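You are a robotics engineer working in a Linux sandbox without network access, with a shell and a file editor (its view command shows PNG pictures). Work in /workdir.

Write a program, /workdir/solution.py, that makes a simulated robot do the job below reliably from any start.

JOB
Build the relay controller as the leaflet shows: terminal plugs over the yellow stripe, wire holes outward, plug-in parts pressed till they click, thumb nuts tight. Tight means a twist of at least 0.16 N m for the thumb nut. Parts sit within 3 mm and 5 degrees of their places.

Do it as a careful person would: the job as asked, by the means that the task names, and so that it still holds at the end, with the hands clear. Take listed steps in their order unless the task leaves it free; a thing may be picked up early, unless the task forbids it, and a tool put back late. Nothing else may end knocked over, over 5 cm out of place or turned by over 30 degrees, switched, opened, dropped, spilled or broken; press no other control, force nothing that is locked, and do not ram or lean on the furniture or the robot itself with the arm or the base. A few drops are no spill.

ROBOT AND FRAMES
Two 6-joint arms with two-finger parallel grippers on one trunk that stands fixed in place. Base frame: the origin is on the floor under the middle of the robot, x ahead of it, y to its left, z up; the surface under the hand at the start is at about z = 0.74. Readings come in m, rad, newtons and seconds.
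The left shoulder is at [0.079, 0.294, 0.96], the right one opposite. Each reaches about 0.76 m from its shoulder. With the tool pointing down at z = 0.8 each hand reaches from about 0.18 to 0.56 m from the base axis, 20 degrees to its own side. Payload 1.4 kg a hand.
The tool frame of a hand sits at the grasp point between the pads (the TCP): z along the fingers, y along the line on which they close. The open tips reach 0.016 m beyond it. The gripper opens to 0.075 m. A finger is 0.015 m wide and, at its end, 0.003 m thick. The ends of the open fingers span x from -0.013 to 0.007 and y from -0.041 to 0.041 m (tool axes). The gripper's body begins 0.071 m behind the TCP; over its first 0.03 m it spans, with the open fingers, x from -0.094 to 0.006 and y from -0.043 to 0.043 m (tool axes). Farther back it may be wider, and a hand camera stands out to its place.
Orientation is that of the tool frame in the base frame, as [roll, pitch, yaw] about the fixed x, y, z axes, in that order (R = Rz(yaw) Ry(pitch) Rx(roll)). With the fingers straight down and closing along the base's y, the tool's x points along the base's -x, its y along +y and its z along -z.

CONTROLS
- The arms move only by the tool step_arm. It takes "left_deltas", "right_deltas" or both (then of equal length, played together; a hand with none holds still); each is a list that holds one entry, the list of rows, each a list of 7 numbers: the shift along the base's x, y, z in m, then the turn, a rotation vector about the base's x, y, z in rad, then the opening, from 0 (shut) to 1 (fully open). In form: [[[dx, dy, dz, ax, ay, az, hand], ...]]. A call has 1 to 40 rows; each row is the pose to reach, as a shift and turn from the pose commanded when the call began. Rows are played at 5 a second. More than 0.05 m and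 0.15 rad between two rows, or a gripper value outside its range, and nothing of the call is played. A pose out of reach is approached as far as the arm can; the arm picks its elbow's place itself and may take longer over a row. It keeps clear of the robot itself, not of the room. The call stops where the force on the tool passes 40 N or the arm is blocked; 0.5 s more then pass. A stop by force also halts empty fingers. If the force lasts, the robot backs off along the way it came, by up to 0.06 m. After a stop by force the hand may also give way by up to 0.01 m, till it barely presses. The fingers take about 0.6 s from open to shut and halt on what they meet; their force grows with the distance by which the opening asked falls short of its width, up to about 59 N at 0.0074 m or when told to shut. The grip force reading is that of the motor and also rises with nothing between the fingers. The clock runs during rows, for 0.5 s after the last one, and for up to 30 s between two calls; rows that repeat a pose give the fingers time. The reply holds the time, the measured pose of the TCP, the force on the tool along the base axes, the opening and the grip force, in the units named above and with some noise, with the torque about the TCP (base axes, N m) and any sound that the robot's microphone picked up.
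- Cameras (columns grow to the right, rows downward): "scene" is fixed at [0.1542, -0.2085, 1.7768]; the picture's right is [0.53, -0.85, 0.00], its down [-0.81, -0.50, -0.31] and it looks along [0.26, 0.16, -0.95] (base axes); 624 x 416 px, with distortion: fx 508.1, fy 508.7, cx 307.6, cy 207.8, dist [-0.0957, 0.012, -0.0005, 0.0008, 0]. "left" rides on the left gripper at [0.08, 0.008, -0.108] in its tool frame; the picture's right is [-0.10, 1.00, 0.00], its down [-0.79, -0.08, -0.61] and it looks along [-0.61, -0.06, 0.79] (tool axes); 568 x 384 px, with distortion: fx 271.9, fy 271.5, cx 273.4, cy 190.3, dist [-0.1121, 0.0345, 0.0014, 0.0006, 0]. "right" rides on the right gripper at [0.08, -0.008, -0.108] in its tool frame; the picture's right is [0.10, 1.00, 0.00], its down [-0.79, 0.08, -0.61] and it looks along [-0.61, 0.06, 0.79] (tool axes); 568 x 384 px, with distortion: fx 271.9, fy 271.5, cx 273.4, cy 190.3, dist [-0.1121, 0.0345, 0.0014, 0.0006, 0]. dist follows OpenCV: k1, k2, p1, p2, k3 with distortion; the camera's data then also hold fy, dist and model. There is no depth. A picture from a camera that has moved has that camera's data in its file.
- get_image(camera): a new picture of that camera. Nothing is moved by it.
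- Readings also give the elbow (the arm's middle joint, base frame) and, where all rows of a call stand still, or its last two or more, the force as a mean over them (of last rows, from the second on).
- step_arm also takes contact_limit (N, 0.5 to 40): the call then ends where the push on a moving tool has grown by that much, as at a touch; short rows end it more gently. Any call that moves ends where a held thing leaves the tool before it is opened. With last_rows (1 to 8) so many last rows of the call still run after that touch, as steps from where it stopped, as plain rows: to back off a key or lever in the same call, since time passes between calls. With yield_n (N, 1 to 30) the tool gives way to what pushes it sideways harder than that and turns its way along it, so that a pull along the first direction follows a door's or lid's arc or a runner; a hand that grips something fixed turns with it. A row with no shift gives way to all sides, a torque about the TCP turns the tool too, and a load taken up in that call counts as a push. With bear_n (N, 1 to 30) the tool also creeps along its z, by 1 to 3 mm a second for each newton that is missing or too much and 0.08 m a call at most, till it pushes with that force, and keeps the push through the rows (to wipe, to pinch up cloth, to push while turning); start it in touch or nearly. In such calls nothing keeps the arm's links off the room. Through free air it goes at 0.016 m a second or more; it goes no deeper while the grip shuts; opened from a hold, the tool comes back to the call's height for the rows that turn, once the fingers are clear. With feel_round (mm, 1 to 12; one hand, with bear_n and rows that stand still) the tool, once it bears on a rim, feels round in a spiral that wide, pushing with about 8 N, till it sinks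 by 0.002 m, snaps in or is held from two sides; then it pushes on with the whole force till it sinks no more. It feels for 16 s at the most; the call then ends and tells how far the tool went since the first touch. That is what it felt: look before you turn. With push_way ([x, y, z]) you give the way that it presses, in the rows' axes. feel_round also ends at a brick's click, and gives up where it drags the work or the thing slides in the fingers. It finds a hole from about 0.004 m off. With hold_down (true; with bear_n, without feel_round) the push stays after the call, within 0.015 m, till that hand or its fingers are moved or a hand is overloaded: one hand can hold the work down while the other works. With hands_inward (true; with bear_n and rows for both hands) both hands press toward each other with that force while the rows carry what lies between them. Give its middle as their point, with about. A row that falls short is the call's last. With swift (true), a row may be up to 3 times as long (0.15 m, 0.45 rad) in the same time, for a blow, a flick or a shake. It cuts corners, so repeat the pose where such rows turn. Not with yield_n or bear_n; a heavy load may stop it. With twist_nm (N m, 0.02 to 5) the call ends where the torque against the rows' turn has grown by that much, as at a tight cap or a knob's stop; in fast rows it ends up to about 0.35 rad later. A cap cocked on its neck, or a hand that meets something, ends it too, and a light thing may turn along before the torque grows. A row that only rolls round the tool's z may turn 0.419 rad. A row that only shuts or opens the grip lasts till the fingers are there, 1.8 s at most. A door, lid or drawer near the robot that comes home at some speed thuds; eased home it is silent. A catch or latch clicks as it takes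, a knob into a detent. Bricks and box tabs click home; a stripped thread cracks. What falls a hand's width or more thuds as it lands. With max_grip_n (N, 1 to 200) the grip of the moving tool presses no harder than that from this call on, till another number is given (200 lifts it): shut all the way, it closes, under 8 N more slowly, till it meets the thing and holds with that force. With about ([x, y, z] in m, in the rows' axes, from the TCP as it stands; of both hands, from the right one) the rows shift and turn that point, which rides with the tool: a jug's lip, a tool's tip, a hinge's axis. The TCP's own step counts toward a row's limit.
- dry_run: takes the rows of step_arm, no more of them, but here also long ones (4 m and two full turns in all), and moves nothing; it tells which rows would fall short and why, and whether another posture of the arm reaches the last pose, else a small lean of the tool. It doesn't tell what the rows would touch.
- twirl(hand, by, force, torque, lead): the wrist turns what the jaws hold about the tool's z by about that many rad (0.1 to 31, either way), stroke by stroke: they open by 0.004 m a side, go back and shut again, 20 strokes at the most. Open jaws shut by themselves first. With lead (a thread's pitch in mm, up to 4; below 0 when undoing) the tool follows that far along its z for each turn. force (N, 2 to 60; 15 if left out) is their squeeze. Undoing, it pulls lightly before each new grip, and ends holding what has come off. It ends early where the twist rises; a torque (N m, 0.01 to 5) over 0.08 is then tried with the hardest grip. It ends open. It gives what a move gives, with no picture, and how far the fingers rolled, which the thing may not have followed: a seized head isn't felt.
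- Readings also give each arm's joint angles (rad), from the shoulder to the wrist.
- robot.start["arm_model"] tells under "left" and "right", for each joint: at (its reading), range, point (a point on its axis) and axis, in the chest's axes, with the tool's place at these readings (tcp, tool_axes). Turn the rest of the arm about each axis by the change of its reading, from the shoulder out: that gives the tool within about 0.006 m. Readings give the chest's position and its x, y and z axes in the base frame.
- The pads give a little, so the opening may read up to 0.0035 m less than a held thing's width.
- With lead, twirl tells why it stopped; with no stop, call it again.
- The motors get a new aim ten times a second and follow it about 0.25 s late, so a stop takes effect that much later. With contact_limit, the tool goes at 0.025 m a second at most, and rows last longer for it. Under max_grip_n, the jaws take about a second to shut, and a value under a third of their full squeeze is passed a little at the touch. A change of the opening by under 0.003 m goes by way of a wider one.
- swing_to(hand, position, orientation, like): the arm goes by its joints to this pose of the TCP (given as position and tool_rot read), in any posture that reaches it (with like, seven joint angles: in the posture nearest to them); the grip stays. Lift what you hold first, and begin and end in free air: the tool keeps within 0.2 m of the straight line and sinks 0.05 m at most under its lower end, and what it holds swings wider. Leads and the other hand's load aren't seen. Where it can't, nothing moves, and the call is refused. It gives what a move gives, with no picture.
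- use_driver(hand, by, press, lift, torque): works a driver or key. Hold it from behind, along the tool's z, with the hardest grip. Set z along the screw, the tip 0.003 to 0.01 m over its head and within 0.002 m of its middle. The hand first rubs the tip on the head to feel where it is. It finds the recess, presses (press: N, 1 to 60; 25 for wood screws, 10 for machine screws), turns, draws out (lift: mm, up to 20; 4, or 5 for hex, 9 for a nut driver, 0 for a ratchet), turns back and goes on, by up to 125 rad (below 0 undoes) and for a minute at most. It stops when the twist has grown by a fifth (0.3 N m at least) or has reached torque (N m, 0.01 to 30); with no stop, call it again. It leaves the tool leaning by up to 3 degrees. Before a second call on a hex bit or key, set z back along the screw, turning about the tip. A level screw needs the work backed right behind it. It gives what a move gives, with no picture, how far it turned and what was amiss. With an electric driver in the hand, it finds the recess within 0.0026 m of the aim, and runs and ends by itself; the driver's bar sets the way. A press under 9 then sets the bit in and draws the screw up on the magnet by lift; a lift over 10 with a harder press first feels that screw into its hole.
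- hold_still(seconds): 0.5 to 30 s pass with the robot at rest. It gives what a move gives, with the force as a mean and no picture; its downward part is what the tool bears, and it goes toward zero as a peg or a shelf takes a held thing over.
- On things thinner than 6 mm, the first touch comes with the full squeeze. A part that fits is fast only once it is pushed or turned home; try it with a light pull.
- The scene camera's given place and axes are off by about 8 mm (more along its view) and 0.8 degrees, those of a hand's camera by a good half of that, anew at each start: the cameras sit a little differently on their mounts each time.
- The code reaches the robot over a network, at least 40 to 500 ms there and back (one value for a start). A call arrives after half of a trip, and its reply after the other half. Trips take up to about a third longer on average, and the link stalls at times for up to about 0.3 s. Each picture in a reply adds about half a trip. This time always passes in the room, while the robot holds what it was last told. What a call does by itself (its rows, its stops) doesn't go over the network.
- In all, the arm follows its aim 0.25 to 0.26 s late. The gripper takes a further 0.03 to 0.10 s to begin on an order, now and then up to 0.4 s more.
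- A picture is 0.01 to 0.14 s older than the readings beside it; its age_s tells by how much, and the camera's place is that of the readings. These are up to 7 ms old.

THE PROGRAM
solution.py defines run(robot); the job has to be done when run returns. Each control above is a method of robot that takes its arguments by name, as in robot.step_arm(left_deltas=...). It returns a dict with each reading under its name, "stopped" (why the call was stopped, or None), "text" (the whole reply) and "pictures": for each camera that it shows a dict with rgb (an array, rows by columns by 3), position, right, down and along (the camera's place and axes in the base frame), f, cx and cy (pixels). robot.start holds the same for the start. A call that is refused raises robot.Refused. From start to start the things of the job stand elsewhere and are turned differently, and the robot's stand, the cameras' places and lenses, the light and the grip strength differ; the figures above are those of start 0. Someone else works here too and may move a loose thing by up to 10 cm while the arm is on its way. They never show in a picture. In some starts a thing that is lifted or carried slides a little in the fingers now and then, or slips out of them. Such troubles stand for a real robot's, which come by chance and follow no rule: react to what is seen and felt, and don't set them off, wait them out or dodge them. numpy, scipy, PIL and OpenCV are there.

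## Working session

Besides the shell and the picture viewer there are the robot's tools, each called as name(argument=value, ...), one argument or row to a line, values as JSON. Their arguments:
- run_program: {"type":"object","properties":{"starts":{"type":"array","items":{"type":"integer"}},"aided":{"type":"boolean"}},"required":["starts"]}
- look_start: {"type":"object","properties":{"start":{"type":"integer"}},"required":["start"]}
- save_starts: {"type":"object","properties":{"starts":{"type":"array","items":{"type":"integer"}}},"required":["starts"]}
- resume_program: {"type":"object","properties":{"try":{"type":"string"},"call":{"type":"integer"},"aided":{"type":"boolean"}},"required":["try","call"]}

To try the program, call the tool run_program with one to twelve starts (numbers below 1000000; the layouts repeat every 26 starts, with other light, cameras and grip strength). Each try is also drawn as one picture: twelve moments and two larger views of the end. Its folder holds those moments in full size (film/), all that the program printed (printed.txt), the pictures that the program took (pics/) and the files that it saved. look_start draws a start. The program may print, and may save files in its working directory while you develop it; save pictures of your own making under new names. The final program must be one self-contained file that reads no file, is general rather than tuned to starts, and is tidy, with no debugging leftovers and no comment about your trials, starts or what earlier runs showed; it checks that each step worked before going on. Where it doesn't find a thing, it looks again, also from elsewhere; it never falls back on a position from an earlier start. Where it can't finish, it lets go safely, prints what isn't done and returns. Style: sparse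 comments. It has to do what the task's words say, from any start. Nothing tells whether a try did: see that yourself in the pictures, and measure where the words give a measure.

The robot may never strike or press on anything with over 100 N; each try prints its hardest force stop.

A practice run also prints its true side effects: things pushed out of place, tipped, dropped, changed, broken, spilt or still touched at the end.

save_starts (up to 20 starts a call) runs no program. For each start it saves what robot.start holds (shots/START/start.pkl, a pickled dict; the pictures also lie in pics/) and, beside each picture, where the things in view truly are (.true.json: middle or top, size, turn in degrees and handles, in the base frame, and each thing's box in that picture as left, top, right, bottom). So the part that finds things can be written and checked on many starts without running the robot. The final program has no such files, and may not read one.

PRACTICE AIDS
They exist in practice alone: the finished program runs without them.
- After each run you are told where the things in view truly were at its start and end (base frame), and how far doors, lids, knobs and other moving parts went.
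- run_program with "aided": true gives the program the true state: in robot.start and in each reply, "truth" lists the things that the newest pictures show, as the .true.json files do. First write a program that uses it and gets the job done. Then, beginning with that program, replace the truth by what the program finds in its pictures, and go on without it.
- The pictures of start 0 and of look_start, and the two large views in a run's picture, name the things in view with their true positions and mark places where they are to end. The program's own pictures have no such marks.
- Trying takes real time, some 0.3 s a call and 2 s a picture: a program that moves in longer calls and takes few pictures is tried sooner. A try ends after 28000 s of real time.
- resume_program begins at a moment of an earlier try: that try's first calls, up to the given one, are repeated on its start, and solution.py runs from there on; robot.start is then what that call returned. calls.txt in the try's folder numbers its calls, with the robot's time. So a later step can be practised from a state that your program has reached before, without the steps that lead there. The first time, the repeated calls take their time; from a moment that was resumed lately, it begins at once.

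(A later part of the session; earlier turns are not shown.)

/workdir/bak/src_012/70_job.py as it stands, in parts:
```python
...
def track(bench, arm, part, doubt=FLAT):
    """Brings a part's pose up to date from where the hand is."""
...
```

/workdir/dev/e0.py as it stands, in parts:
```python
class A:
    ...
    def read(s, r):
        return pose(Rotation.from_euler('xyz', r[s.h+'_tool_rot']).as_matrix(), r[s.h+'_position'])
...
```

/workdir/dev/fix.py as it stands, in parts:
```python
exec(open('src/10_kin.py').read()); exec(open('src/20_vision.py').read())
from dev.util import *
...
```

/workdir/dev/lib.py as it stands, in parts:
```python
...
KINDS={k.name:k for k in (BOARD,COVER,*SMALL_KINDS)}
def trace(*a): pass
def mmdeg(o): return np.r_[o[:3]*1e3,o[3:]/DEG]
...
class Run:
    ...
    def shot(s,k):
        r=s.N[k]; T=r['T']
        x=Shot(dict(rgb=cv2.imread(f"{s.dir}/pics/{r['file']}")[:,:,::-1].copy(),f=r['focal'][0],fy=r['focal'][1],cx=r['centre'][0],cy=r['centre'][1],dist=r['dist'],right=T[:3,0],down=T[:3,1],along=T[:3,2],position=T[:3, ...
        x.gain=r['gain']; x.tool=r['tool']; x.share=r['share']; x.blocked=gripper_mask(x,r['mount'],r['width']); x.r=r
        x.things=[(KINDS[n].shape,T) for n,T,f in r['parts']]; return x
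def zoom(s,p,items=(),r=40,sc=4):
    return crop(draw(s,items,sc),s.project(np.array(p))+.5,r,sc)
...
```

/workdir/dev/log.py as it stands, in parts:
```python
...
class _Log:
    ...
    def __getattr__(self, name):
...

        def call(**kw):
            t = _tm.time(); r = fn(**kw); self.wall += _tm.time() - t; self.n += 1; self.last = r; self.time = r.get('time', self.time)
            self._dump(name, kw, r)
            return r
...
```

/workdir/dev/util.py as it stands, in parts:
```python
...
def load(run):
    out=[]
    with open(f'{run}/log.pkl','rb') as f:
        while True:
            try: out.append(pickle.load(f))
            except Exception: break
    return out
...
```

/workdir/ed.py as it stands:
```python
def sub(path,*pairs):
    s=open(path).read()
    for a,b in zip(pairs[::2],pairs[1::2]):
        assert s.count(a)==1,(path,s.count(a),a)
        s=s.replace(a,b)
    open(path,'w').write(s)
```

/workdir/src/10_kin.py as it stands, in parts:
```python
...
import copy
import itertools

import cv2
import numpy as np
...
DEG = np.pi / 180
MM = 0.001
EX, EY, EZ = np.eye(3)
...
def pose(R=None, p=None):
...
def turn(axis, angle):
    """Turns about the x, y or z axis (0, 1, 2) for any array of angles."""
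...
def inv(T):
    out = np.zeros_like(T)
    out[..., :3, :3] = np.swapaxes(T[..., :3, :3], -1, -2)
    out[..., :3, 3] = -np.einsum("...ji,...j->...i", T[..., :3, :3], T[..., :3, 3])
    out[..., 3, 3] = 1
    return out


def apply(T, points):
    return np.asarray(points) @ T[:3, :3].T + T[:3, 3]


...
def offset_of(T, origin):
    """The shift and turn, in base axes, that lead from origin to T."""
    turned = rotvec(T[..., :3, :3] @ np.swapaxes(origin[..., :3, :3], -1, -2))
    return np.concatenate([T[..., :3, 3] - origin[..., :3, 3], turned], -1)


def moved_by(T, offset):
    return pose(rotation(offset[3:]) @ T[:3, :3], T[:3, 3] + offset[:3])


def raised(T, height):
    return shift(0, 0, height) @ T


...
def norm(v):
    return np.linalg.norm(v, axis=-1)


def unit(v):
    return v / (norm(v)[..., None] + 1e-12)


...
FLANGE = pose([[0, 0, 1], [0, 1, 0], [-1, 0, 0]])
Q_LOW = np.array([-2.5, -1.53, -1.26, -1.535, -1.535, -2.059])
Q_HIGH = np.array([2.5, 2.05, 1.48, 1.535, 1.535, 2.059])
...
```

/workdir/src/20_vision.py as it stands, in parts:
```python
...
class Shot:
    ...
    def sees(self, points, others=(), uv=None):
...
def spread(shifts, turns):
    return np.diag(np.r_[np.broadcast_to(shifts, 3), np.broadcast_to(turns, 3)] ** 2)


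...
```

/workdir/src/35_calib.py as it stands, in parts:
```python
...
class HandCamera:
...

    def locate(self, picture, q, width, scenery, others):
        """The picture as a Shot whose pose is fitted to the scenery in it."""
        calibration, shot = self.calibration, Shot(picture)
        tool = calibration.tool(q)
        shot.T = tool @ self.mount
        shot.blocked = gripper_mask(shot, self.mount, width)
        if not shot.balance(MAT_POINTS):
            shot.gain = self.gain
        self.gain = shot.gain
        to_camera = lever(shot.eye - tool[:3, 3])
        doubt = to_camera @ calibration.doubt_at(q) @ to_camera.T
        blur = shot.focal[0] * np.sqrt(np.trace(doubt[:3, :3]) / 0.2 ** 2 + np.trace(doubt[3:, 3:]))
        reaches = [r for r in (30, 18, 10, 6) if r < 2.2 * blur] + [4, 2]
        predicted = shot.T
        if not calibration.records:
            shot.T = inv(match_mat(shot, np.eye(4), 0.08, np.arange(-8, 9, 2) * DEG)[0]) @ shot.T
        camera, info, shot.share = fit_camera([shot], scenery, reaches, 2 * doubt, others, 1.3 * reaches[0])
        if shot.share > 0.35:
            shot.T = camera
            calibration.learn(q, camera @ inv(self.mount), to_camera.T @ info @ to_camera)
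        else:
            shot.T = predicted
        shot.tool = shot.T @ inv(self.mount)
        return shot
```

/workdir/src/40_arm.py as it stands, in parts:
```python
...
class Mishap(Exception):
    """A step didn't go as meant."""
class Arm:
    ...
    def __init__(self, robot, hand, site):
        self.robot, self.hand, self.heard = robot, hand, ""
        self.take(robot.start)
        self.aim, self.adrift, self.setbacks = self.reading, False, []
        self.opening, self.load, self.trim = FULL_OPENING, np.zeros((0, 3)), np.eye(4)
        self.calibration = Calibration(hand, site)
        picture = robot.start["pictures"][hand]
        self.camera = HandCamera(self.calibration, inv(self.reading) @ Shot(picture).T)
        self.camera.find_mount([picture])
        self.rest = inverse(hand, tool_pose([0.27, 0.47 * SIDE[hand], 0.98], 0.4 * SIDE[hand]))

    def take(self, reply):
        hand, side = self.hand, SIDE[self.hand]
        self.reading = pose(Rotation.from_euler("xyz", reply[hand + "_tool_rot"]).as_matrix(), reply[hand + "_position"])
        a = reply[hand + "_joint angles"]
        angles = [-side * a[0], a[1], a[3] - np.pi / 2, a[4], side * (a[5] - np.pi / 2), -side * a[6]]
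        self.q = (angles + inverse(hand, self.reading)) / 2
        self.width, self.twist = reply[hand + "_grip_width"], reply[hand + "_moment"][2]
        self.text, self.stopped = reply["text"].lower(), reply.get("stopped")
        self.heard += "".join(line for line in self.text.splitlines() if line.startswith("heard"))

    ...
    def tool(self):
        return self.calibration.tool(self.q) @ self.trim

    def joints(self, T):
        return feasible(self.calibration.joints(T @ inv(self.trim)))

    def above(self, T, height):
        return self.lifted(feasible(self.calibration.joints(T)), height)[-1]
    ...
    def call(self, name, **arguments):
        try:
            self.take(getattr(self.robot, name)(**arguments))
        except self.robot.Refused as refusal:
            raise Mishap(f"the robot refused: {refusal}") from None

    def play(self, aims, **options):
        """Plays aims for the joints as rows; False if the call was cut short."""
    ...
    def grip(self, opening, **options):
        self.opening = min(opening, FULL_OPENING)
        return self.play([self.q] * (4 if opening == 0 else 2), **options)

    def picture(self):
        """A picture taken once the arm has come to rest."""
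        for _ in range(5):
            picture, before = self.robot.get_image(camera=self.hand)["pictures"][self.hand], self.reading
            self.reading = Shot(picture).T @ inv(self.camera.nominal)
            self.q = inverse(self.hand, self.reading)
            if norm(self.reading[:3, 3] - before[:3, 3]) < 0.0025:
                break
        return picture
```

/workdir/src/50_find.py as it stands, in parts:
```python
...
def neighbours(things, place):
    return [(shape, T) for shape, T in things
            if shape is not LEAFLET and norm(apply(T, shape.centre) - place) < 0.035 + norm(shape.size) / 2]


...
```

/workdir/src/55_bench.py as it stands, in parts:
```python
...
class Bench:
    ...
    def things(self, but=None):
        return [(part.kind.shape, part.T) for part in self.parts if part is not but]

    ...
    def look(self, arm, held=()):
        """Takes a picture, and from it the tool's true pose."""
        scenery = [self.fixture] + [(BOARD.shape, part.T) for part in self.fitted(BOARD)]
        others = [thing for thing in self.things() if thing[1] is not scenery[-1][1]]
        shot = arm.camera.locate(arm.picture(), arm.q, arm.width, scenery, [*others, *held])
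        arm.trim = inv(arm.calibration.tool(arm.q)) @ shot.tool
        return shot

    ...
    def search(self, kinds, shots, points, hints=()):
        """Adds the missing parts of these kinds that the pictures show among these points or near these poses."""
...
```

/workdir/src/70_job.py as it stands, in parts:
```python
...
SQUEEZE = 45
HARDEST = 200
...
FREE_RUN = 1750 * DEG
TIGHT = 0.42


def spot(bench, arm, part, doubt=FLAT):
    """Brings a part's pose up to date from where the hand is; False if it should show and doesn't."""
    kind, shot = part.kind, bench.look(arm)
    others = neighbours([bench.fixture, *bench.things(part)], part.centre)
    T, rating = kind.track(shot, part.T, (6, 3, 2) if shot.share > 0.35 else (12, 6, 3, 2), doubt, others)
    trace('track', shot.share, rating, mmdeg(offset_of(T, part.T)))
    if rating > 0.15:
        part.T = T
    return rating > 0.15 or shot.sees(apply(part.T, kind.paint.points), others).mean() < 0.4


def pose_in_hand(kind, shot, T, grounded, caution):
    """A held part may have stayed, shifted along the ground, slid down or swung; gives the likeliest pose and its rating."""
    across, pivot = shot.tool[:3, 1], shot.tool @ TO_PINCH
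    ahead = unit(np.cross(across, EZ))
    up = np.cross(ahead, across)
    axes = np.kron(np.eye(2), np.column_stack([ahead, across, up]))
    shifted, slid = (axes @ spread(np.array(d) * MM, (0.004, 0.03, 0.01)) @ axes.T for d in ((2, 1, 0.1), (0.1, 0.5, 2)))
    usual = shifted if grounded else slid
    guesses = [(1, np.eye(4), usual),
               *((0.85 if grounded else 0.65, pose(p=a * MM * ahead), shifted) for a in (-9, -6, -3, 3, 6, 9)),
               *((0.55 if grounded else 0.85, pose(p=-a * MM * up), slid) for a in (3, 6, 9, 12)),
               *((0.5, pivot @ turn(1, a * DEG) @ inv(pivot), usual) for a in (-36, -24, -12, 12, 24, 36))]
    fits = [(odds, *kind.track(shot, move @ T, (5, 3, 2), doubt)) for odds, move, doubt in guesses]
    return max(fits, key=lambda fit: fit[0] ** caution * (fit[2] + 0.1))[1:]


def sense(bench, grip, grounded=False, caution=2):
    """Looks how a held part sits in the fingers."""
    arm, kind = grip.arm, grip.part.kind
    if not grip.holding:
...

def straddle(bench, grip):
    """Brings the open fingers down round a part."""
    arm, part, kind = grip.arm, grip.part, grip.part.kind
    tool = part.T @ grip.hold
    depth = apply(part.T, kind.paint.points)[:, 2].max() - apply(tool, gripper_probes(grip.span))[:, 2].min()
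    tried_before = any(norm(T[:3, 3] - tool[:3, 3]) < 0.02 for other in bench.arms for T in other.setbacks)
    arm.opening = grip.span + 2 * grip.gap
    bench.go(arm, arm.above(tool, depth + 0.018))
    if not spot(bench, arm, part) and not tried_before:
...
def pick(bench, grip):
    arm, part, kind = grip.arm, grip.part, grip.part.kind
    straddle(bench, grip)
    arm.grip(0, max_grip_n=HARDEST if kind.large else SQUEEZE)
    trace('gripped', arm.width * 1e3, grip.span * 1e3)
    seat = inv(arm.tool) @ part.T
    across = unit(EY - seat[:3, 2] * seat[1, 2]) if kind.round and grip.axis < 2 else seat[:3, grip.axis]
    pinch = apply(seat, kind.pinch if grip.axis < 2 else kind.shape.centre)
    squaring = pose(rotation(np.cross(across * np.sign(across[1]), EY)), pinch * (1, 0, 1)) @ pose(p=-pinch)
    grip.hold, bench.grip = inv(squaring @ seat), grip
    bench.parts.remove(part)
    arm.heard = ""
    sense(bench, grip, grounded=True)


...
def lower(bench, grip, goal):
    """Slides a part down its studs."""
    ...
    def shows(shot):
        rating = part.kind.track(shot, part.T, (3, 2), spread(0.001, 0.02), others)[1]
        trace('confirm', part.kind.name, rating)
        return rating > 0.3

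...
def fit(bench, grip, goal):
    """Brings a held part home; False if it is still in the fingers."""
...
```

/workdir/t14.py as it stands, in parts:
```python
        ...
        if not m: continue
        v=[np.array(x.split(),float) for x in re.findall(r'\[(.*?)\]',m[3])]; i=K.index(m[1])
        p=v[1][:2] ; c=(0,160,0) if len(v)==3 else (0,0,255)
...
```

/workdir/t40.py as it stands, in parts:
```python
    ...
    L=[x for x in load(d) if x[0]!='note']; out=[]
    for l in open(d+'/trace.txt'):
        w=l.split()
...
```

```bash
cd /workdir && python - <<'E'
from ed import sub
sub('dev/log.py', """        def call(**kw):
""", """        def call(**kw):
            if _tm.time() - self.t0 > 3400: raise RuntimeError('wall cutoff')
""")
sub('src/10_kin.py', "-1.53, -1.26,", "-1.53, -1.05,")
sub('src/35_calib.py',
'''    def locate(self, picture, q, width, scenery, others):
        """The picture as a Shot whose pose is fitted to the scenery in it."""''',
'''    def locate(self, picture, q, width, scenery, others, trim=np.eye(4)):
        """The picture as a Shot whose pose is fitted to the scenery in it, if enough of that shows."""''',
"""        predicted = shot.T
""", "",
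"""        if shot.share > 0.35:
""", """        shot.sure = shot.share > 0.35
        if shot.sure:
""",
"shot.T = predicted", "shot.T = tool @ trim @ self.mount")
sub('src/55_bench.py', "scenery, [*others, *held])", "scenery, [*others, *held], arm.trim)")
sub('src/40_arm.py',
'self.robot, self.hand, self.heard = robot, hand, ""', 'self.robot, self.hand, self.heard, self.stops = robot, hand, "", []',
'''        self.text, self.stopped = reply["text"].lower(), reply.get("stopped")
''', '''        self.text, earlier = reply["text"].lower(), self.stops
        self.stops = re.findall(r"stops so far: ([1-9]\\d*)", self.text)
        self.stopped = reply.get("stopped") or ("a stop between calls" if self.stops != earlier else None)
''',
'''        return self.play([self.q] * (4 if opening == 0 else 2), **options)
''', '''        return self.play([self.q] * (4 if opening == 0 else 2), **options)

    def pinch(self, newtons):
        """Shuts the fingers gently till they come to rest, and then with this force."""
        for _ in range(4):
            before = self.width
            self.grip(0, max_grip_n=6)
            if before - self.width < 0.002:
                break
        self.grip(0, max_grip_n=newtons)
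''')
sub('src/10_kin.py', "import itertools\n", "import itertools\nimport re\n")
E
grep -l "stops so far" -r runs/015_start1/calls.txt; python - <<'E'
import sys; sys.path.insert(0,'/workdir/dev')
exec(open('/workdir/dev/lib.py').read())
for d in sorted(glob.glob('/workdir/runs/01[345]_*')):
    L=[x for x in load(d) if x[0]!='note']; last=[]; out=[]
    for i,(n,kw,r) in enumerate(L):
        if 'left_position' not in r: continue
        s=re.findall(r"stops so far: ([1-9]\d*)",r['text'])
        if s!=last: out.append(f"{i}:{n[:5]}:{s}:{str(r.get('stopped'))[:45]}")
        last=s
    if out: print(d[-11:],out[:8])
print(L[0][2]['text'][-300:]); print(L[5][2]['text'][-200:])
E
```

```text
Traceback (most recent call last):
  File "<stdin>", line 4, in <module>
  File "/workdir/dev/util.py", line 6, in load
    with open(f'{run}/log.pkl','rb') as f:
         ~~~~^^^^^^^^^^^^^^^^^^^^^^^
FileNotFoundError: [Errno 2] No such file or directory: '/workdir/runs/014_start0/log.pkl'
```

```bash
cd /workdir && python - <<'E'
import sys; sys.path.insert(0,'/workdir/dev')
exec(open('/workdir/dev/lib.py').read())
for d in sorted(glob.glob('/workdir/runs/01[35]_*')):
    L=[x for x in load(d) if x[0]!='note']; last=[]; out=[]
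    for i,(n,kw,r) in enumerate(L):
        if 'left_position' not in r: continue
        s=re.findall(r"stops so far: ([1-9]\d*)",r['text'])
        if s!=last: out.append(f"{i}:{n[:5]}:{s}:{str(r.get('stopped'))[:45]}")
        last=s
    if out: print(d[-11:],out[:6])
print(L[0][2]['text'][-200:]); print(L[2][2]['text'][-200:])
E
```

```text
015_start13 ["755:step_:['1']:stopped in row 20 (left hand): the force on t", "760:step_:['2']:stopped in row 12 (left hand): the force on t"]
015_start14 ["820:step_:['1']:stopped in row 1 (right hand): the arm was bl"]
015_start24 ["456:step_:['1']:stopped in row 9 (left hand): the force on th", "472:step_:['2']:stopped in row 9 (left hand): the force on th"]
/015_start3 ["350:step_:['1']:stopped in row 6 (right hand): the force on t", "351:step_:['2']:stopped in row 4 (right hand): the force on t", "619:step_:['3']:stopped in row 11 (right hand): the force on ", "620:swing:['4']:stopped (right hand): the force on the tool p", "628:step_:['5']:stopped in row 7 (right hand): the force on t", "629:step_:['6']:stopped in row 3 (right hand): the force on t"]
/015_start7 ["1180:step_:['1']:stopped in row 1 (right hand): the force on t"]
gles: [-0.63, 0.082, 0.0, 1.728, 1.323, 1.581, -0.627]
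right_elbow: [0.094, -0.325, 1.2231]
chest position: [0.0001, 0.0, 0.9599]
chest axes: [[1.0, -0.0004, 0.0], [0.0004, 1.0, 0.0], [0.0, 0.0, 1.0]]
ight_elbow: [0.094, -0.325, 1.2231]
left joints allow a turn about the tool's z of: [1.92, -2.443]
chest position: [0.0001, 0.0, 0.9599]
chest axes: [[1.0, 0.0, 0.0], [0.0, 1.0, 0.0], [0.0, 0.0, 1.0]]
```

```bash
cd /workdir && python - <<'E'
from ed import sub
s=open('src/70_job.py').read()
def cut(a,b): 
    i=s.index(a); return s[i:s.index(b,i)]
sub('src/70_job.py',
cut('def spot(','def straddle('),
'''def spot(bench, arm, part, resting=True):
    """Brings a part's pose up to date from where the hand is; False if it should show and doesn't.

    A resting part's height is known, so what is amiss there is put down to the hand. Any other can only sink."""
    kind, shot = part.kind, bench.look(arm)
    others = neighbours([bench.fixture, *bench.things(part)], part.centre)
    doubt = spread((0.002, 0.002, 0.001 if shot.sure else 0.003), (1e-4, 1e-4, 0.15)) if resting else SINKING
    T, rating = kind.track(shot, part.T, (6, 3, 2) if shot.sure else (12, 6, 3, 2), doubt, others)
    trace('track', shot.share, rating, mmdeg(offset_of(T, part.T)))
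    if rating > 0.15:
        amiss = resting * (part.T[2, 3] - T[2, 3])
        part.T, arm.tool = raised(T, amiss), raised(arm.tool, amiss)
    return rating > 0.15 or shot.sees(apply(part.T, kind.paint.points), others).mean() < 0.4


def pose_in_hand(kind, shot, T, grounded, caution):
    """A held part may have stayed, shifted along the ground, slid down or swung; gives the likeliest pose and its rating."""
    across, pivot = shot.tool[:3, 1], shot.tool @ TO_PINCH
    ahead = unit(np.cross(across, EZ))
    up = np.cross(ahead, across)
    axes, turns = np.kron(np.eye(2), np.column_stack([ahead, across, up])), (0.05 if kind is NUT else 0.004, 0.03, 0.01)
    shifted, slid, free = (axes @ spread(np.array(d) * MM, turns) @ axes.T for d in ((2, 1, 0.1), (0.1, 0.5, 2), (2, 1, 2)))
    usual = shifted if grounded else slid
    guesses = [(np.eye(4), usual),
               *((pose(p=a * MM * ahead), shifted) for a in (-9, -6, -3, 3, 6, 9)),
               *((pose(p=-a * MM * up), slid) for a in (3, 6, 9, 12)),
               *((pivot @ turn(1, a * DEG) @ inv(pivot), usual) for a in (-36, -24, -12, 12, 24, 36))]

    def odds(found):
        shifts, _, rises, _, swings, _ = offset_of(found @ inv(T) @ pivot, pivot) @ axes
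        if abs(swings) > 7 * DEG:
            return 0.5
        if np.hypot(shifts, rises) < 0.002:
            return 1
        return 0.85 if (abs(shifts) > abs(rises) if grounded else -rises > abs(shifts)) else 0.6

    found, rating = max((kind.track(shot, move @ T, (5, 3, 2), doubt) for move, doubt in guesses),
                        key=lambda fit: odds(fit[0]) ** caution * (fit[1] + 0.1))
    return (found, rating) if odds(found) > 0.8 else kind.track(shot, found, (3, 2), free)


def sense(bench, grip, grounded=False, caution=2):
    """Looks how a held part sits in the fingers."""
    arm, kind, height = grip.arm, grip.part.kind, grip.T[2, 3]
    if not grip.holding:
        raise Mishap(f"the {kind.name} isn't in the fingers")
    shot = bench.look(arm, [(kind.shape, grip.T)])
    T, rating = pose_in_hand(kind, shot, raised(grip.T, grounded * (height - grip.T[2, 3])), grounded, caution)
    trace('sense', shot.share, rating, grounded, mmdeg(offset_of(inv(arm.tool) @ T, inv(grip.hold))), T)
    grip.hold = inv(T) @ arm.tool
    arm.load = apply(inv(grip.hold), np.vstack([kind.paint.points, kind.shape.corners]))


''',
"TIGHT = 0.42\n", "TIGHT = 0.42\nSINKING = spread((1e-5, 1e-5, 0.003), 1e-4)\n",
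"arm.grip(0, max_grip_n=HARDEST if kind.large else SQUEEZE)", "arm.pinch(HARDEST if kind.large else SQUEEZE)",
)
sub('src/40_arm.py','''        return self.calibration.tool(self.q) @ self.trim
''','''        return self.calibration.tool(self.q) @ self.trim

    @tool.setter
    def tool(self, T):
        self.trim = inv(self.calibration.tool(self.q)) @ T
''')
sub('src/55_bench.py',"arm.trim = inv(arm.calibration.tool(arm.q)) @ shot.tool","arm.tool = shot.tool")
E
cat > t41.py <<'E'
import sys; sys.path.insert(0,'dev')
exec(open('dev/lib.py').read())
import pickle
for d in sorted(glob.glob('runs/'+sys.argv[1])):
    R=Run(d[5:]); kind=None; n=0
    for l in open(d+'/trace.txt'):
        w=l.split()
        if len(w)<4 or not w[0].isdigit(): continue
        if int(w[0])>1000: break
        if w[3]=='====': kind=KINDS[re.match(r'.*==== (.*?) (left|right)',l).group(1)]
        if w[3]=='sense':
            k=int(w[2]); s=R.shot(k); g=w[6]=='True'
            o=np.array([float(x) for x in re.search(r'\[(.*?)\]',l).group(1).split()]); o=np.r_[o[:3]*MM,o[3:]*DEG]
            v=[float(x) for x in re.search(r'<(.*?)>',l).group(1).replace('|','').split()]
            T1=pose(Rotation.from_euler('xyz',v[3:],degrees=True).as_matrix(),np.array(v[:3])*MM)
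            T0=s.tool@moved_by(inv(s.tool)@T1,-o)
            dz=(s.r['held'][0][2,3]-T0[2,3]) if g and s.share>.35 else 0
            T,r=pose_in_hand(kind,s,raised(T0,dz),g,2); n+=1
            e=offset_of(inv(s.tool)@T,inv(s.tool)@T0)
            if norm((e-o)[:3])>.0015 or norm((e-o)[3:])>3*DEG: print(d[-7:],k,kind.name[:8],'G' if g else ' ','sh %.2f old %s %s new %.2f %s dz %.1f'%(s.share,w[5],mmdeg(o).round(1),r,mmdeg(e).round(1),dz*1e3))
    print(d,n)
E
(python t41.py '015_start1*' > v/o1.txt &  python t41.py '015_start[2-9]*' > v/o2.txt; wait); cat v/o1.txt v/o2.txt | sed 's/  */ /g'
```

```text
_start1 231 relay G sh 0.70 old 0.398 [ 1.1 0.1 0. -0. 0.6 0. ] new 0.40 [ 0.3 0. 1.8 -0. 1.2 0. ] dz 0.2
_start1 363 green pl sh 0.74 old 0.707 [-0.3 0.3 0.2 0.1 -2. 0.1] new 0.77 [ 0.9 0.5 -1. 0. 0.7 0.1] dz 0.0
_start1 406 processo G sh 0.48 old 0.607 [-2.6 -0.1 0.4 -0. -0.7 0.2] new 0.46 [-0.2 -0.1 -0.7 -0. 6.7 0.1] dz 0.6
_start1 761 thumb nu G sh 0.77 old 0.744 [-3.7 0.3 2.6 -0. -0.4 0. ] new 0.76 [-2.5 0.3 0.5 -0.1 0.2 0. ] dz 1.0
runs/015_start1 90
runs/015_start12 12
start13 525 thumb nu G sh 0.74 old 0.821 [-1.4 0. -0. -0. -0.5 0. ] new 0.84 [ 0. -0.1 -1.8 -0.1 0.2 -0. ] dz 0.1
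start13 779 thumb nu sh 0.63 old 0.359 [ 0.5 0.2 -5.1 -0. 0.6 -0. ] new 0.77 [-3.9 0.5 -0.1 -3.8 0.1 -0.3] dz 0.0
start13 783 thumb nu sh 0.63 old 0.408 [ 0.3 0. -0.4 -0. 1.9 0. ] new 0.45 [-1.6 0.4 -0.1 -1. -0.5 -0.1] dz 0.0
start13 820 thumb nu sh 0.46 old 0.445 [-6.8 -0.2 0.4 -0. -0.7 0. ] new 0.56 [-5.8 -0.1 -2. -1. -2. 0.1] dz 0.0
runs/015_start13 92
start14 90 short sp G sh 0.70 old 0.228 [ 0.3 -0.3 -0. -0. 0.5 0. ] new 0.19 [ 0. 0. 2.3 0. -0. 0. ] dz -0.7
start14 144 short sp G sh 0.46 old 0.341 [ 0.7 -0.1 0.1 0. -0.2 0. ] new 0.34 [-0.3 0. 1.8 0. 0. 0. ] dz 0.0
start14 431 processo G sh 0.53 old 0.627 [-1.3 0. 0.4 -0. -1.4 -0.1] new 0.62 [-0.5 -0.1 -0.4 -0. 1.7 -0.2] dz 0.6
start14 555 long spa G sh 0.58 old 0.277 [-2.4 0.4 2.6 0. 0.4 0. ] new 0.23 [-0.8 0.1 0.4 0. 0.6 0. ] dz 0.5
runs/015_start14 87
runs/015_start18 79
start20 289 relay G sh 0.80 old 0.446 [-2.2 -0.2 1. -0. 1.1 0. ] new 0.48 [-1.5 -0.1 -0.7 -0. 0.2 -0.1] dz 1.3
start20 317 relay sh 0.58 old 0.056 [-0.2 0. -0.2 0. 0. -0. ] new 0.07 [-1.1 -0. 1.2 -0. -0.4 -0. ] dz 0.0
start20 531 long spa G sh 0.38 old 0.538 [ 1.3 -0.5 -0.9 0. -0.6 -0. ] new 0.62 [ 0.6 -0.4 0.7 -0. -1.1 0. ] dz -0.9
start20 851 thumb nu G sh 0.74 old 0.483 [-2.4 -0.1 1.4 0. -1.1 -0. ] new 0.47 [-1. -0.1 -0.7 0.3 -0.4 -0.1] dz 1.1
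runs/015_start20 80
start24 316 relay sh 0.55 old 0.039 [ 1.6 0. 1.3 0. -0.1 0. ] new 0.09 [3.2 0.1 2.6 0. 0.2 0. ] dz 0.0
start24 338 orange p G sh 0.88 old 1.142 [-1.9 -0.1 0.2 -0. -1.5 0.1] new 1.14 [-0.6 -0.1 -1.8 -0. -2.1 0. ] dz 0.7
start24 493 long spa G sh 0.83 old 0.788 [-1. -0.2 -0.2 0. 1.4 0. ] new 0.97 [ 1.1 -0.1 -4. 0. 0.7 0. ] dz 4.1
start24 531 long spa G sh 0.79 old 0.342 [ 0.3 0.1 0.1 0. -0.5 0. ] new 0.38 [-0.4 -0. 1.1 -0. 3. -0. ] dz -1.2
runs/015_start24 81
start25 400 relay G sh 0.57 old 0.352 [-1.7 -0.1 1.4 -0. -1.4 -0. ] new 0.35 [-0.9 0.1 -0.2 0. -1.3 -0. ] dz 0.7
runs/015_start25 90
_start3 182 short sp G sh 0.80 old 0.264 [-0.3 0.2 -0. -0. 0.1 0. ] new 0.26 [-3.4 0.4 4.5 0. -0.1 -0. ] dz -4.7
_start3 184 short sp sh 0.81 old 0.306 [-7.1 0.4 -0.5 0. -0.3 -0. ] new 0.13 [-0.1 0.1 2. 0. -0.1 -0. ] dz 0.0
_start3 279 short sp G sh 0.71 old 0.241 [-0.1 -0.2 -0. -0. -0. -0. ] new 0.24 [-0.9 0. 1.4 -0. 0. -0. ] dz -1.4
_start3 735 long spa G sh 0.44 old 0.544 [-7.2 0.6 6.7 -0. -0.7 -0. ] new 0.73 [-4.5 0.3 2.1 0. -0.4 0. ] dz 1.5
_start3 883 thumb nu sh 0.31 old 0.372 [ 0.1 -0.3 4.1 -0. -0.1 -0. ] new 0.45 [ 0.2 -0.4 7.6 0. 0.4 -0. ] dz 0.0
_start3 885 thumb nu sh 0.33 old 0.422 [ 0. -0.1 0.7 -0. -0.2 -0. ] new 0.47 [ 1.6 -0.2 -0. -0.1 -0.1 0. ] dz 0.0
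_start3 894 thumb nu sh 0.32 old 0.439 [ 0. -0.1 0.4 -0. 0.1 -0. ] new 0.46 [ 1.5 0. -0. -0.5 0.2 0. ] dz 0.0
runs/015_start3 109
_start4 211 short sp G sh 0.70 old 0.276 [-0.1 -0. 0.1 -0. -0.1 0. ] new 0.29 [-1.8 0.2 2.7 0. -0. -0. ] dz -1.2
_start4 704 long spa G sh 0.59 old 0.302 [-1.1 0.7 0.4 0. -1.2 0. ] new 0.36 [ 0.3 0.4 -0.6 0.1 -0.7 0.1] dz 0.0
_start4 836 thumb nu G sh 0.46 old 0.170 [ 1.3 -0.2 -0.5 -0. 0.8 0. ] new 0.16 [ 3.2 -0.2 -2.9 0.9 1.1 -0.3] dz 1.6
runs/015_start4 86
_start5 232 short sp G sh 0.79 old 0.292 [-0.2 0.3 0.1 0. -0.1 -0. ] new 0.28 [-1.4 0.5 2.3 0. 0.3 -0. ] dz -1.4
_start5 576 long spa G sh 0.70 old 0.419 [-0.1 -0.2 0.1 -0. 0.1 0. ] new 0.39 [-0.8 -0.3 2. -0. 0.7 0. ] dz -1.3
_start5 716 thumb nu sh 0.61 old 0.666 [ 0. -0.1 -1.2 -0. 0. 0. ] new 0.73 [-1. 0. -0. -0.2 -0.5 -0. ] dz 0.0
_start5 907 thumb nu G sh 0.81 old 0.989 [-1. 0. -0. 0. -0.3 0. ] new 1.02 [ 0. -0.1 -1.3 0.4 0.3 0. ] dz 0.1
runs/015_start5 89
_start7 189 short sp G sh 0.54 old 0.367 [-1.7 -0. 1.7 0. 0.5 0. ] new 0.40 [-0.9 -0.1 0.3 0. 0.4 0. ] dz 0.5
_start7 314 relay G sh 0.62 old 0.583 [ 0.3 -0.1 0.6 0.1 -1. -0.2] new 0.63 [-1.6 -0.1 2.4 0.1 -4.8 -0.1] dz 0.6
_start7 487 long spa G sh 0.55 old 0.842 [ 1. 0. 0.1 -0. 0.7 -0. ] new 0.87 [ 0.2 0. 1.6 -0. 1.1 0. ] dz -0.3
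_start7 1036 thumb nu sh 0.23 old 0.439 [ 0.1 -0. 2.2 0. 1.1 -0. ] new 0.37 [ 1.4 -0.1 -0. 0.3 0.8 0. ] dz 0.0
runs/015_start7 92
```

```bash
cd /workdir && python - <<'E'
from ed import sub
s=open('src/70_job.py').read()
def cut(a,b): 
    i=s.index(a); return s[i:s.index(b,i)]
sub('src/70_job.py',
cut('    guesses = [(np.eye(4), usual),','def sense('),
'''    guesses = [(1, np.eye(4), usual),
               *((0.85 if grounded else 0.65, pose(p=a * MM * ahead), shifted) for a in (-9, -6, -3, 3, 6, 9)),
               *((0.55 if grounded else 0.85, pose(p=-a * MM * up), slid) for a in (3, 6, 9, 12)),
               *((0.5, pivot @ turn(1, a * DEG) @ inv(pivot), usual) for a in (-36, -24, -12, 12, 24, 36))]
    fits = [(odds, *kind.track(shot, move @ T, (5, 3, 2), doubt)) for odds, move, doubt in guesses]
    fits = [(min(odds, 0.6) if found[2, 3] > T[2, 3] + 0.002 else odds, found, rating) for odds, found, rating in fits]
    odds, found, rating = max(fits, key=lambda fit: fit[0] ** caution * (fit[2] + 0.1))
    return (found, rating) if odds > 0.8 else kind.track(shot, found, (3, 2), free)


''')
E
(python t41.py '015_start1*' > v/o1.txt &  python t41.py '015_start[2-9]*' > v/o2.txt; wait); cat v/o1.txt v/o2.txt | sed 's/  */ /g'; sed -n '/^ *1[5-9][0-9] /p' runs/015_start3/trace.txt | cut -c1-150 | head -50
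```

```text
_start1 761 thumb nu G sh 0.77 old 0.744 [-3.7 0.3 2.6 -0. -0.4 0. ] new 0.76 [-2.5 0.3 0.5 -0.1 0.2 0. ] dz 1.0
runs/015_start1 90
runs/015_start12 12
start13 779 thumb nu sh 0.63 old 0.359 [ 0.5 0.2 -5.1 -0. 0.6 -0. ] new 0.77 [-3.9 0.5 -0.1 -3.8 0.1 -0.3] dz 0.0
start13 820 thumb nu sh 0.46 old 0.445 [-6.8 -0.2 0.4 -0. -0.7 0. ] new 0.56 [-5.8 -0.1 -2. -1. -2. 0.1] dz 0.0
runs/015_start13 92
start14 555 long spa G sh 0.58 old 0.277 [-2.4 0.4 2.6 0. 0.4 0. ] new 0.23 [-0.8 0.1 0.4 0. 0.6 0. ] dz 0.5
runs/015_start14 87
runs/015_start18 79
start20 289 relay G sh 0.80 old 0.446 [-2.2 -0.2 1. -0. 1.1 0. ] new 0.45 [-1.4 -0.1 -0.8 -0. 0.2 -0. ] dz 1.3
start20 531 long spa G sh 0.38 old 0.538 [ 1.3 -0.5 -0.9 0. -0.6 -0. ] new 0.62 [ 0.6 -0.4 0.7 -0. -1.1 0. ] dz -0.9
start20 851 thumb nu G sh 0.74 old 0.483 [-2.4 -0.1 1.4 0. -1.1 -0. ] new 0.47 [-1. -0.1 -0.7 0.3 -0.4 -0.1] dz 1.1
runs/015_start20 80
start24 493 long spa G sh 0.83 old 0.788 [-1. -0.2 -0.2 0. 1.4 0. ] new 0.97 [ 1.1 -0.1 -4. 0. 0.7 0. ] dz 4.1
start24 523 long spa G sh 0.75 old 0.829 [-0.1 -0. -0. -0. -0.3 0. ] new 0.74 [-1.2 0. 2. -0. 0.3 0. ] dz -2.3
runs/015_start24 81
start25 400 relay G sh 0.57 old 0.352 [-1.7 -0.1 1.4 -0. -1.4 -0. ] new 0.35 [-0.9 0.1 -0.2 0. -1.3 -0. ] dz 0.7
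runs/015_start25 90
_start3 182 short sp G sh 0.80 old 0.264 [-0.3 0.2 -0. -0. 0.1 0. ] new 0.26 [-3.4 0.4 4.5 0. -0.1 -0. ] dz -4.7
_start3 184 short sp sh 0.81 old 0.306 [-7.1 0.4 -0.5 0. -0.3 -0. ] new 0.13 [-0.1 0.1 2. 0. -0.1 -0. ] dz 0.0
_start3 279 short sp G sh 0.71 old 0.241 [-0.1 -0.2 -0. -0. -0. -0. ] new 0.24 [-0.9 0. 1.4 -0. 0. -0. ] dz -1.4
_start3 735 long spa G sh 0.44 old 0.544 [-7.2 0.6 6.7 -0. -0.7 -0. ] new 0.58 [-2.7 0.2 0.8 -0. 0.6 -0. ] dz 1.5
runs/015_start3 109
_start4 211 short sp G sh 0.70 old 0.276 [-0.1 -0. 0.1 -0. -0.1 0. ] new 0.26 [-1.1 0.3 2.3 0. 0.3 -0. ] dz -1.2
_start4 836 thumb nu G sh 0.46 old 0.170 [ 1.3 -0.2 -0.5 -0. 0.8 0. ] new 0.16 [ 3.1 -0.3 -2.8 0.6 1.4 -0.2] dz 1.6
runs/015_start4 86
_start5 232 short sp G sh 0.79 old 0.292 [-0.2 0.3 0.1 0. -0.1 -0. ] new 0.28 [-1.4 0.5 2.3 0. 0.3 -0. ] dz -1.4
_start5 576 long spa G sh 0.70 old 0.419 [-0.1 -0.2 0.1 -0. 0.1 0. ] new 0.39 [-0.8 -0.3 2. -0. 0.7 0. ] dz -1.3
runs/015_start5 89
_start7 189 short sp G sh 0.54 old 0.367 [-1.7 -0. 1.7 0. 0.5 0. ] new 0.40 [-0.9 -0.1 0.3 0. 0.4 0. ] dz 0.5
runs/015_start7 92
 152  247.6 182 sense 0.798 0.264 True [-0.3 0.2 -0.0 -0.0 0.1 0.0] <53.9 -82.1 51.9 | -3.2 -0.5 45.0>
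 154  249.9 184 sense 0.813 0.306 False [-7.1 0.4 -0.5 0.0 -0.3 -0.0] <50.7 -75.9 70.1 | -3.1 -0.1 45.1>
 155  253.3 184 over [-0.9 0.1 7.4 -0.1 -0.1 0.0]
 156  255.3 184 dive 2 [1.0 0.0] [-0.9 0.1] [0.9 -1.1 -8.3]
 157  258.1 184 lowered [-1.6 -0.7 -3.5 -0.2 0.3 0.1]
 158  258.1 188 sense 0.709 0.295 True [-0.1 0.4 -0.0 -0.0 -0.1 -0.0] <52.1 -83.7 1.9 | 0.2 0.6 44.7>
 161  261.5 192 confirm short spacer 0.293
 167  269.9 198 confirm short spacer 0.254
 167  269.9 198 confirm short spacer 0.193
 173  278.4 205 inspect short spacer 2 0.985 1.411 <-109.0 -162.1 -8.0 | 0.0 -0.0 79.6>
 173  278.4 205 ==== short spacer left 0.594 0.011 <-109.0 -162.1 -8.0 | 0.0 -0.0 79.6> <-109.0 -162.1 10.0 | -180.0 -0.0 4.6>
 179  291.8 211 track 0.663 0.521 [0.4 0.1 0.0 -0.0 -0.0 0.0]
 180  294.1 211 down [0.7 -0.1 -1.3]
 181  294.1 214 track 0.636 0.517 [0.0 0.0 0.0 -0.0 -0.0 0.0]
 181  294.1 214 miss [-2.7 1.6 -0.5]
 182  295.9 214 miss [-0.3 1.2 -0.6]
 183  297.6 214 gripped 11.600 12.800
 184  297.6 217 sense 0.645 0.480 True [0.6 0.1 -0.0 -0.0 0.1 0.0] <-108.6 -164.0 -8.2 | -0.1 0.2 79.7>
 184  297.6 217 goal <52.5 80.0 5.0 | 0.0 0.0 135.0> 0.153 <90.0 240.0 0.0 | 0.0 0.0 -30.0> 4.304
 187  302.2 220 sense 0.784 0.428 False [0.0 0.0 -0.1 0.0 -0.0 0.0] <51.2 80.5 81.9 | 0.1 -0.2 135.1>
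 189  305.5 222 sense 0.783 0.446 False [-0.0 -0.0 0.0 0.0 -0.1 0.0] <51.9 79.5 73.4 | 0.3 0.3 135.3>
 189  305.5 222 over [-0.6 -0.5 6.4 -0.4 0.0 0.3]
 190  308.2 222 dive 0 [0.0 0.0] [0.0 0.0] [0.4 0.5 -7.9]
 191  310.8 222 lowered [0.0 -0.1 -0.9 0.1 -0.0 -0.0]
 192  310.8 226 sense 0.760 0.359 True [0.1 0.1 0.0 0.0 0.1 -0.0] <52.4 79.5 4.9 | -0.1 0.1 135.1>
 195  314.1 229 confirm short spacer 0.437
```

```bash
cd /workdir && sed -e 's/if norm((e-o)\[:3\])>.0015 or norm((e-o)\[3:\])>3\*DEG:/if abs(e[3])>1.6*DEG or s.r["width"]>.0232:/' -e "s/if w\[3\]=='sense':/if w[3]=='sense' and kind is NUT:/" -e "s/dz\*1e3))/s.r['width']*1e3))/" -e 's/>1000: break/>(835 if d.endswith("t3") else 1100): break/' t41.py > t42.py; (python t42.py '015_start1*' > v/o1.txt &  python t42.py '015_start[2-9]*' > v/o2.txt; wait); cat v/o1.txt v/o2.txt | sed 's/  */ /g'; sed -n '/^ *8[01][0-9] /p' runs/015_start3/trace.txt | cut -c1-150
```

```text
runs/015_start1 22
runs/015_start12 0
start13 607 thumb nu G sh 0.59 old 0.573 [-0.8 0.2 -0. 0. -0.4 0. ] new 0.59 [-0.7 -0.3 -0.1 2.9 -0.4 -0. ] dz 23.2
start13 610 thumb nu sh 0.58 old 0.649 [ 0. -0.1 0.1 0. 0.2 -0. ] new 0.65 [ 0. -0.4 0.2 2.3 0.1 -0. ] dz 23.0
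start13 612 thumb nu sh 0.57 old 0.625 [-0. 0. -0.1 0. -0.1 0. ] new 0.61 [-0. -0.2 0. 1.8 -0.2 -0. ] dz 23.0
start13 779 thumb nu sh 0.63 old 0.359 [ 0.5 0.2 -5.1 -0. 0.6 -0. ] new 0.77 [-3.9 0.5 -0.1 -3.8 0.1 -0.3] dz 23.2
start13 912 thumb nu sh 0.34 old 0.637 [ 0.2 -0. 0.1 0. 1.3 -0. ] new 0.65 [ 0.2 -0.3 0.1 1.9 1.4 -0.1] dz 21.6
runs/015_start13 36
runs/015_start14 16
runs/015_start18 16
runs/015_start20 18
runs/015_start24 16
runs/015_start25 18
_start3 874 thumb nu G sh 0.88 old 0.479 [-2.5 0.1 -0. -0. -0.9 -0. ] new 0.46 [-2.6 0.2 0.1 -1. -0.7 0. ] dz 23.4
_start3 877 thumb nu sh 0.62 old 0.609 [ 0. -0.2 -0.3 -0. 0.1 0. ] new 0.61 [ 0. -0. -0.3 -1.3 0.1 -0. ] dz 23.4
_start3 879 thumb nu sh 0.59 old 0.541 [-0. 0. 0.1 -0. -0.2 -0. ] new 0.54 [ 0. 0. 0.1 -0.6 -0.1 -0. ] dz 23.4
_start3 883 thumb nu sh 0.31 old 0.372 [ 0.1 -0.3 4.1 -0. -0.1 -0. ] new 0.37 [ 0.1 -0.1 4.1 -1.2 0. 0. ] dz 23.4
_start3 885 thumb nu sh 0.33 old 0.422 [ 0. -0.1 0.7 -0. -0.2 -0. ] new 0.40 [-0. 0.1 0.7 -1. -0.2 0. ] dz 23.4
runs/015_start3 11
runs/015_start4 20
runs/015_start5 23
runs/015_start7 39
 806 1331.0 867 inspect thumb nut 2 1.077 0.617 <170.7 238.8 0.0 | 0.0 -0.0 178.6>
 806 1331.0 867 ==== thumb nut left 0.335 0.011 <170.7 238.8 0.0 | 0.0 -0.0 178.6> <170.7 238.8 18.5 | -180.0 0.0 73.6>
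 809 1335.6 870 track 0.889 0.855 [0.2 0.5 -0.0 0.0 -0.0 -0.1]
 810 1338.0 870 down [2.0 0.3 -1.3]
 811 1338.0 872 track 0.871 0.910 [-0.0 0.2 -0.0 0.0 -0.0 0.3]
 811 1338.0 872 miss [-0.9 0.1 -1.7]
 812 1340.2 872 gripped 23.400 23.600
 813 1340.2 874 sense 0.880 0.479 True [-2.5 0.1 -0.0 -0.0 -0.9 -0.0] <170.9 235.7 0.1 | 1.0 0.2 178.7>
 813 1340.2 874 goal <-52.5 80.0 59.6 | 0.0 0.0 -30.0> 0.104 <-22.0 248.0 0.0 | 0.0 0.0 -120.0> 4.150
 816 1347.7 877 sense 0.620 0.609 False [0.0 -0.2 -0.3 -0.0 0.1 0.0] <-51.9 81.2 84.5 | -0.2 0.2 5.0>
 818 1351.1 879 sense 0.594 0.541 False [-0.0 0.0 0.1 -0.0 -0.2 -0.0] <-54.3 79.5 73.6 | 0.1 0.2 5.0>
 818 1351.1 879 over [-1.8 -0.5 6.6 0.1 0.2 -0.0]
 819 1353.7 879 dive 0 [0.0 0.0] [0.0 0.0] [0.5 0.2 -2.2]
```

```bash
cd /workdir && cat > t43.py <<'E'
import sys; sys.path.insert(0,'dev')
exec(open('dev/lib.py').read())
ims=[]
for run,ks in (('015_start3',(874,877,879)),('015_start13',(607,610,779)),('015_start1',(592,595,597))):
    R=Run(run); row=[]
    for k in ks:
        s=R.shot(k); T0=s.r['held'][0]; T0=s.tool@inv(s.tool)@T0
        T,r=pose_in_hand(NUT,s,T0,False,1)
        out=[]
        for d in (spread(.002,.05),spread(.004,.3)):
            T2,r2=NUT.track(s,T,(5,3,2,2),d); h=inv(T2)@s.tool; out.append('roll %.1f r %.2f y %.1f'%(h[2,1]/DEG,r2,(inv(h)@np.r_[NUT.pinch,1])[1]*1e3))
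        h=inv(T)@s.tool; print(run,k,'w %.1f roll %.1f r %.2f |'%(s.r['width']*1e3,h[2,1]/DEG,r),*out)
        row+= [zoom(s,apply(T,NUT.patch),[],r=34,sc=4),zoom(s,apply(T,NUT.patch),[(NUT.shape,T2)],r=34,sc=4)]
    ims.append(np.hstack(row))
cv2.imwrite('v/a.png',np.vstack(ims))
E
python t43.py
```

```text
015_start3 874 w 23.4 roll -2.5 r 0.48 | roll -4.3 r 0.54 y -0.1 roll -13.0 r 0.56 y -0.2
015_start3 877 w 23.4 roll -1.1 r 0.61 | roll -3.3 r 0.66 y -0.1 roll -11.1 r 0.72 y -0.1
015_start3 879 w 23.4 roll -0.7 r 0.42 | roll -1.6 r 0.56 y -0.1 roll -10.7 r 0.58 y -0.3
015_start13 607 w 23.2 roll 0.8 r 0.54 | roll 3.1 r 0.59 y 0.1 roll 6.3 r 0.60 y -0.0
015_start13 610 w 23.0 roll 0.7 r 0.59 | roll 2.7 r 0.66 y 0.2 roll 5.8 r 0.68 y 0.1
015_start13 779 w 23.2 roll -3.6 r 0.77 | roll -4.5 r 0.78 y 0.0 roll -5.6 r 0.78 y 0.1
015_start1 592 w 22.5 roll 0.5 r 0.29 | roll 0.7 r 0.29 y -0.2 roll 0.9 r 0.29 y -0.2
015_start1 595 w 22.5 roll 0.8 r 0.63 | roll 0.5 r 0.64 y -0.1 roll 0.1 r 0.64 y -0.1
015_start1 597 w 22.5 roll 2.3 r 0.50 | roll 1.4 r 0.63 y -0.2 roll -0.4 r 0.63 y -0.1
```

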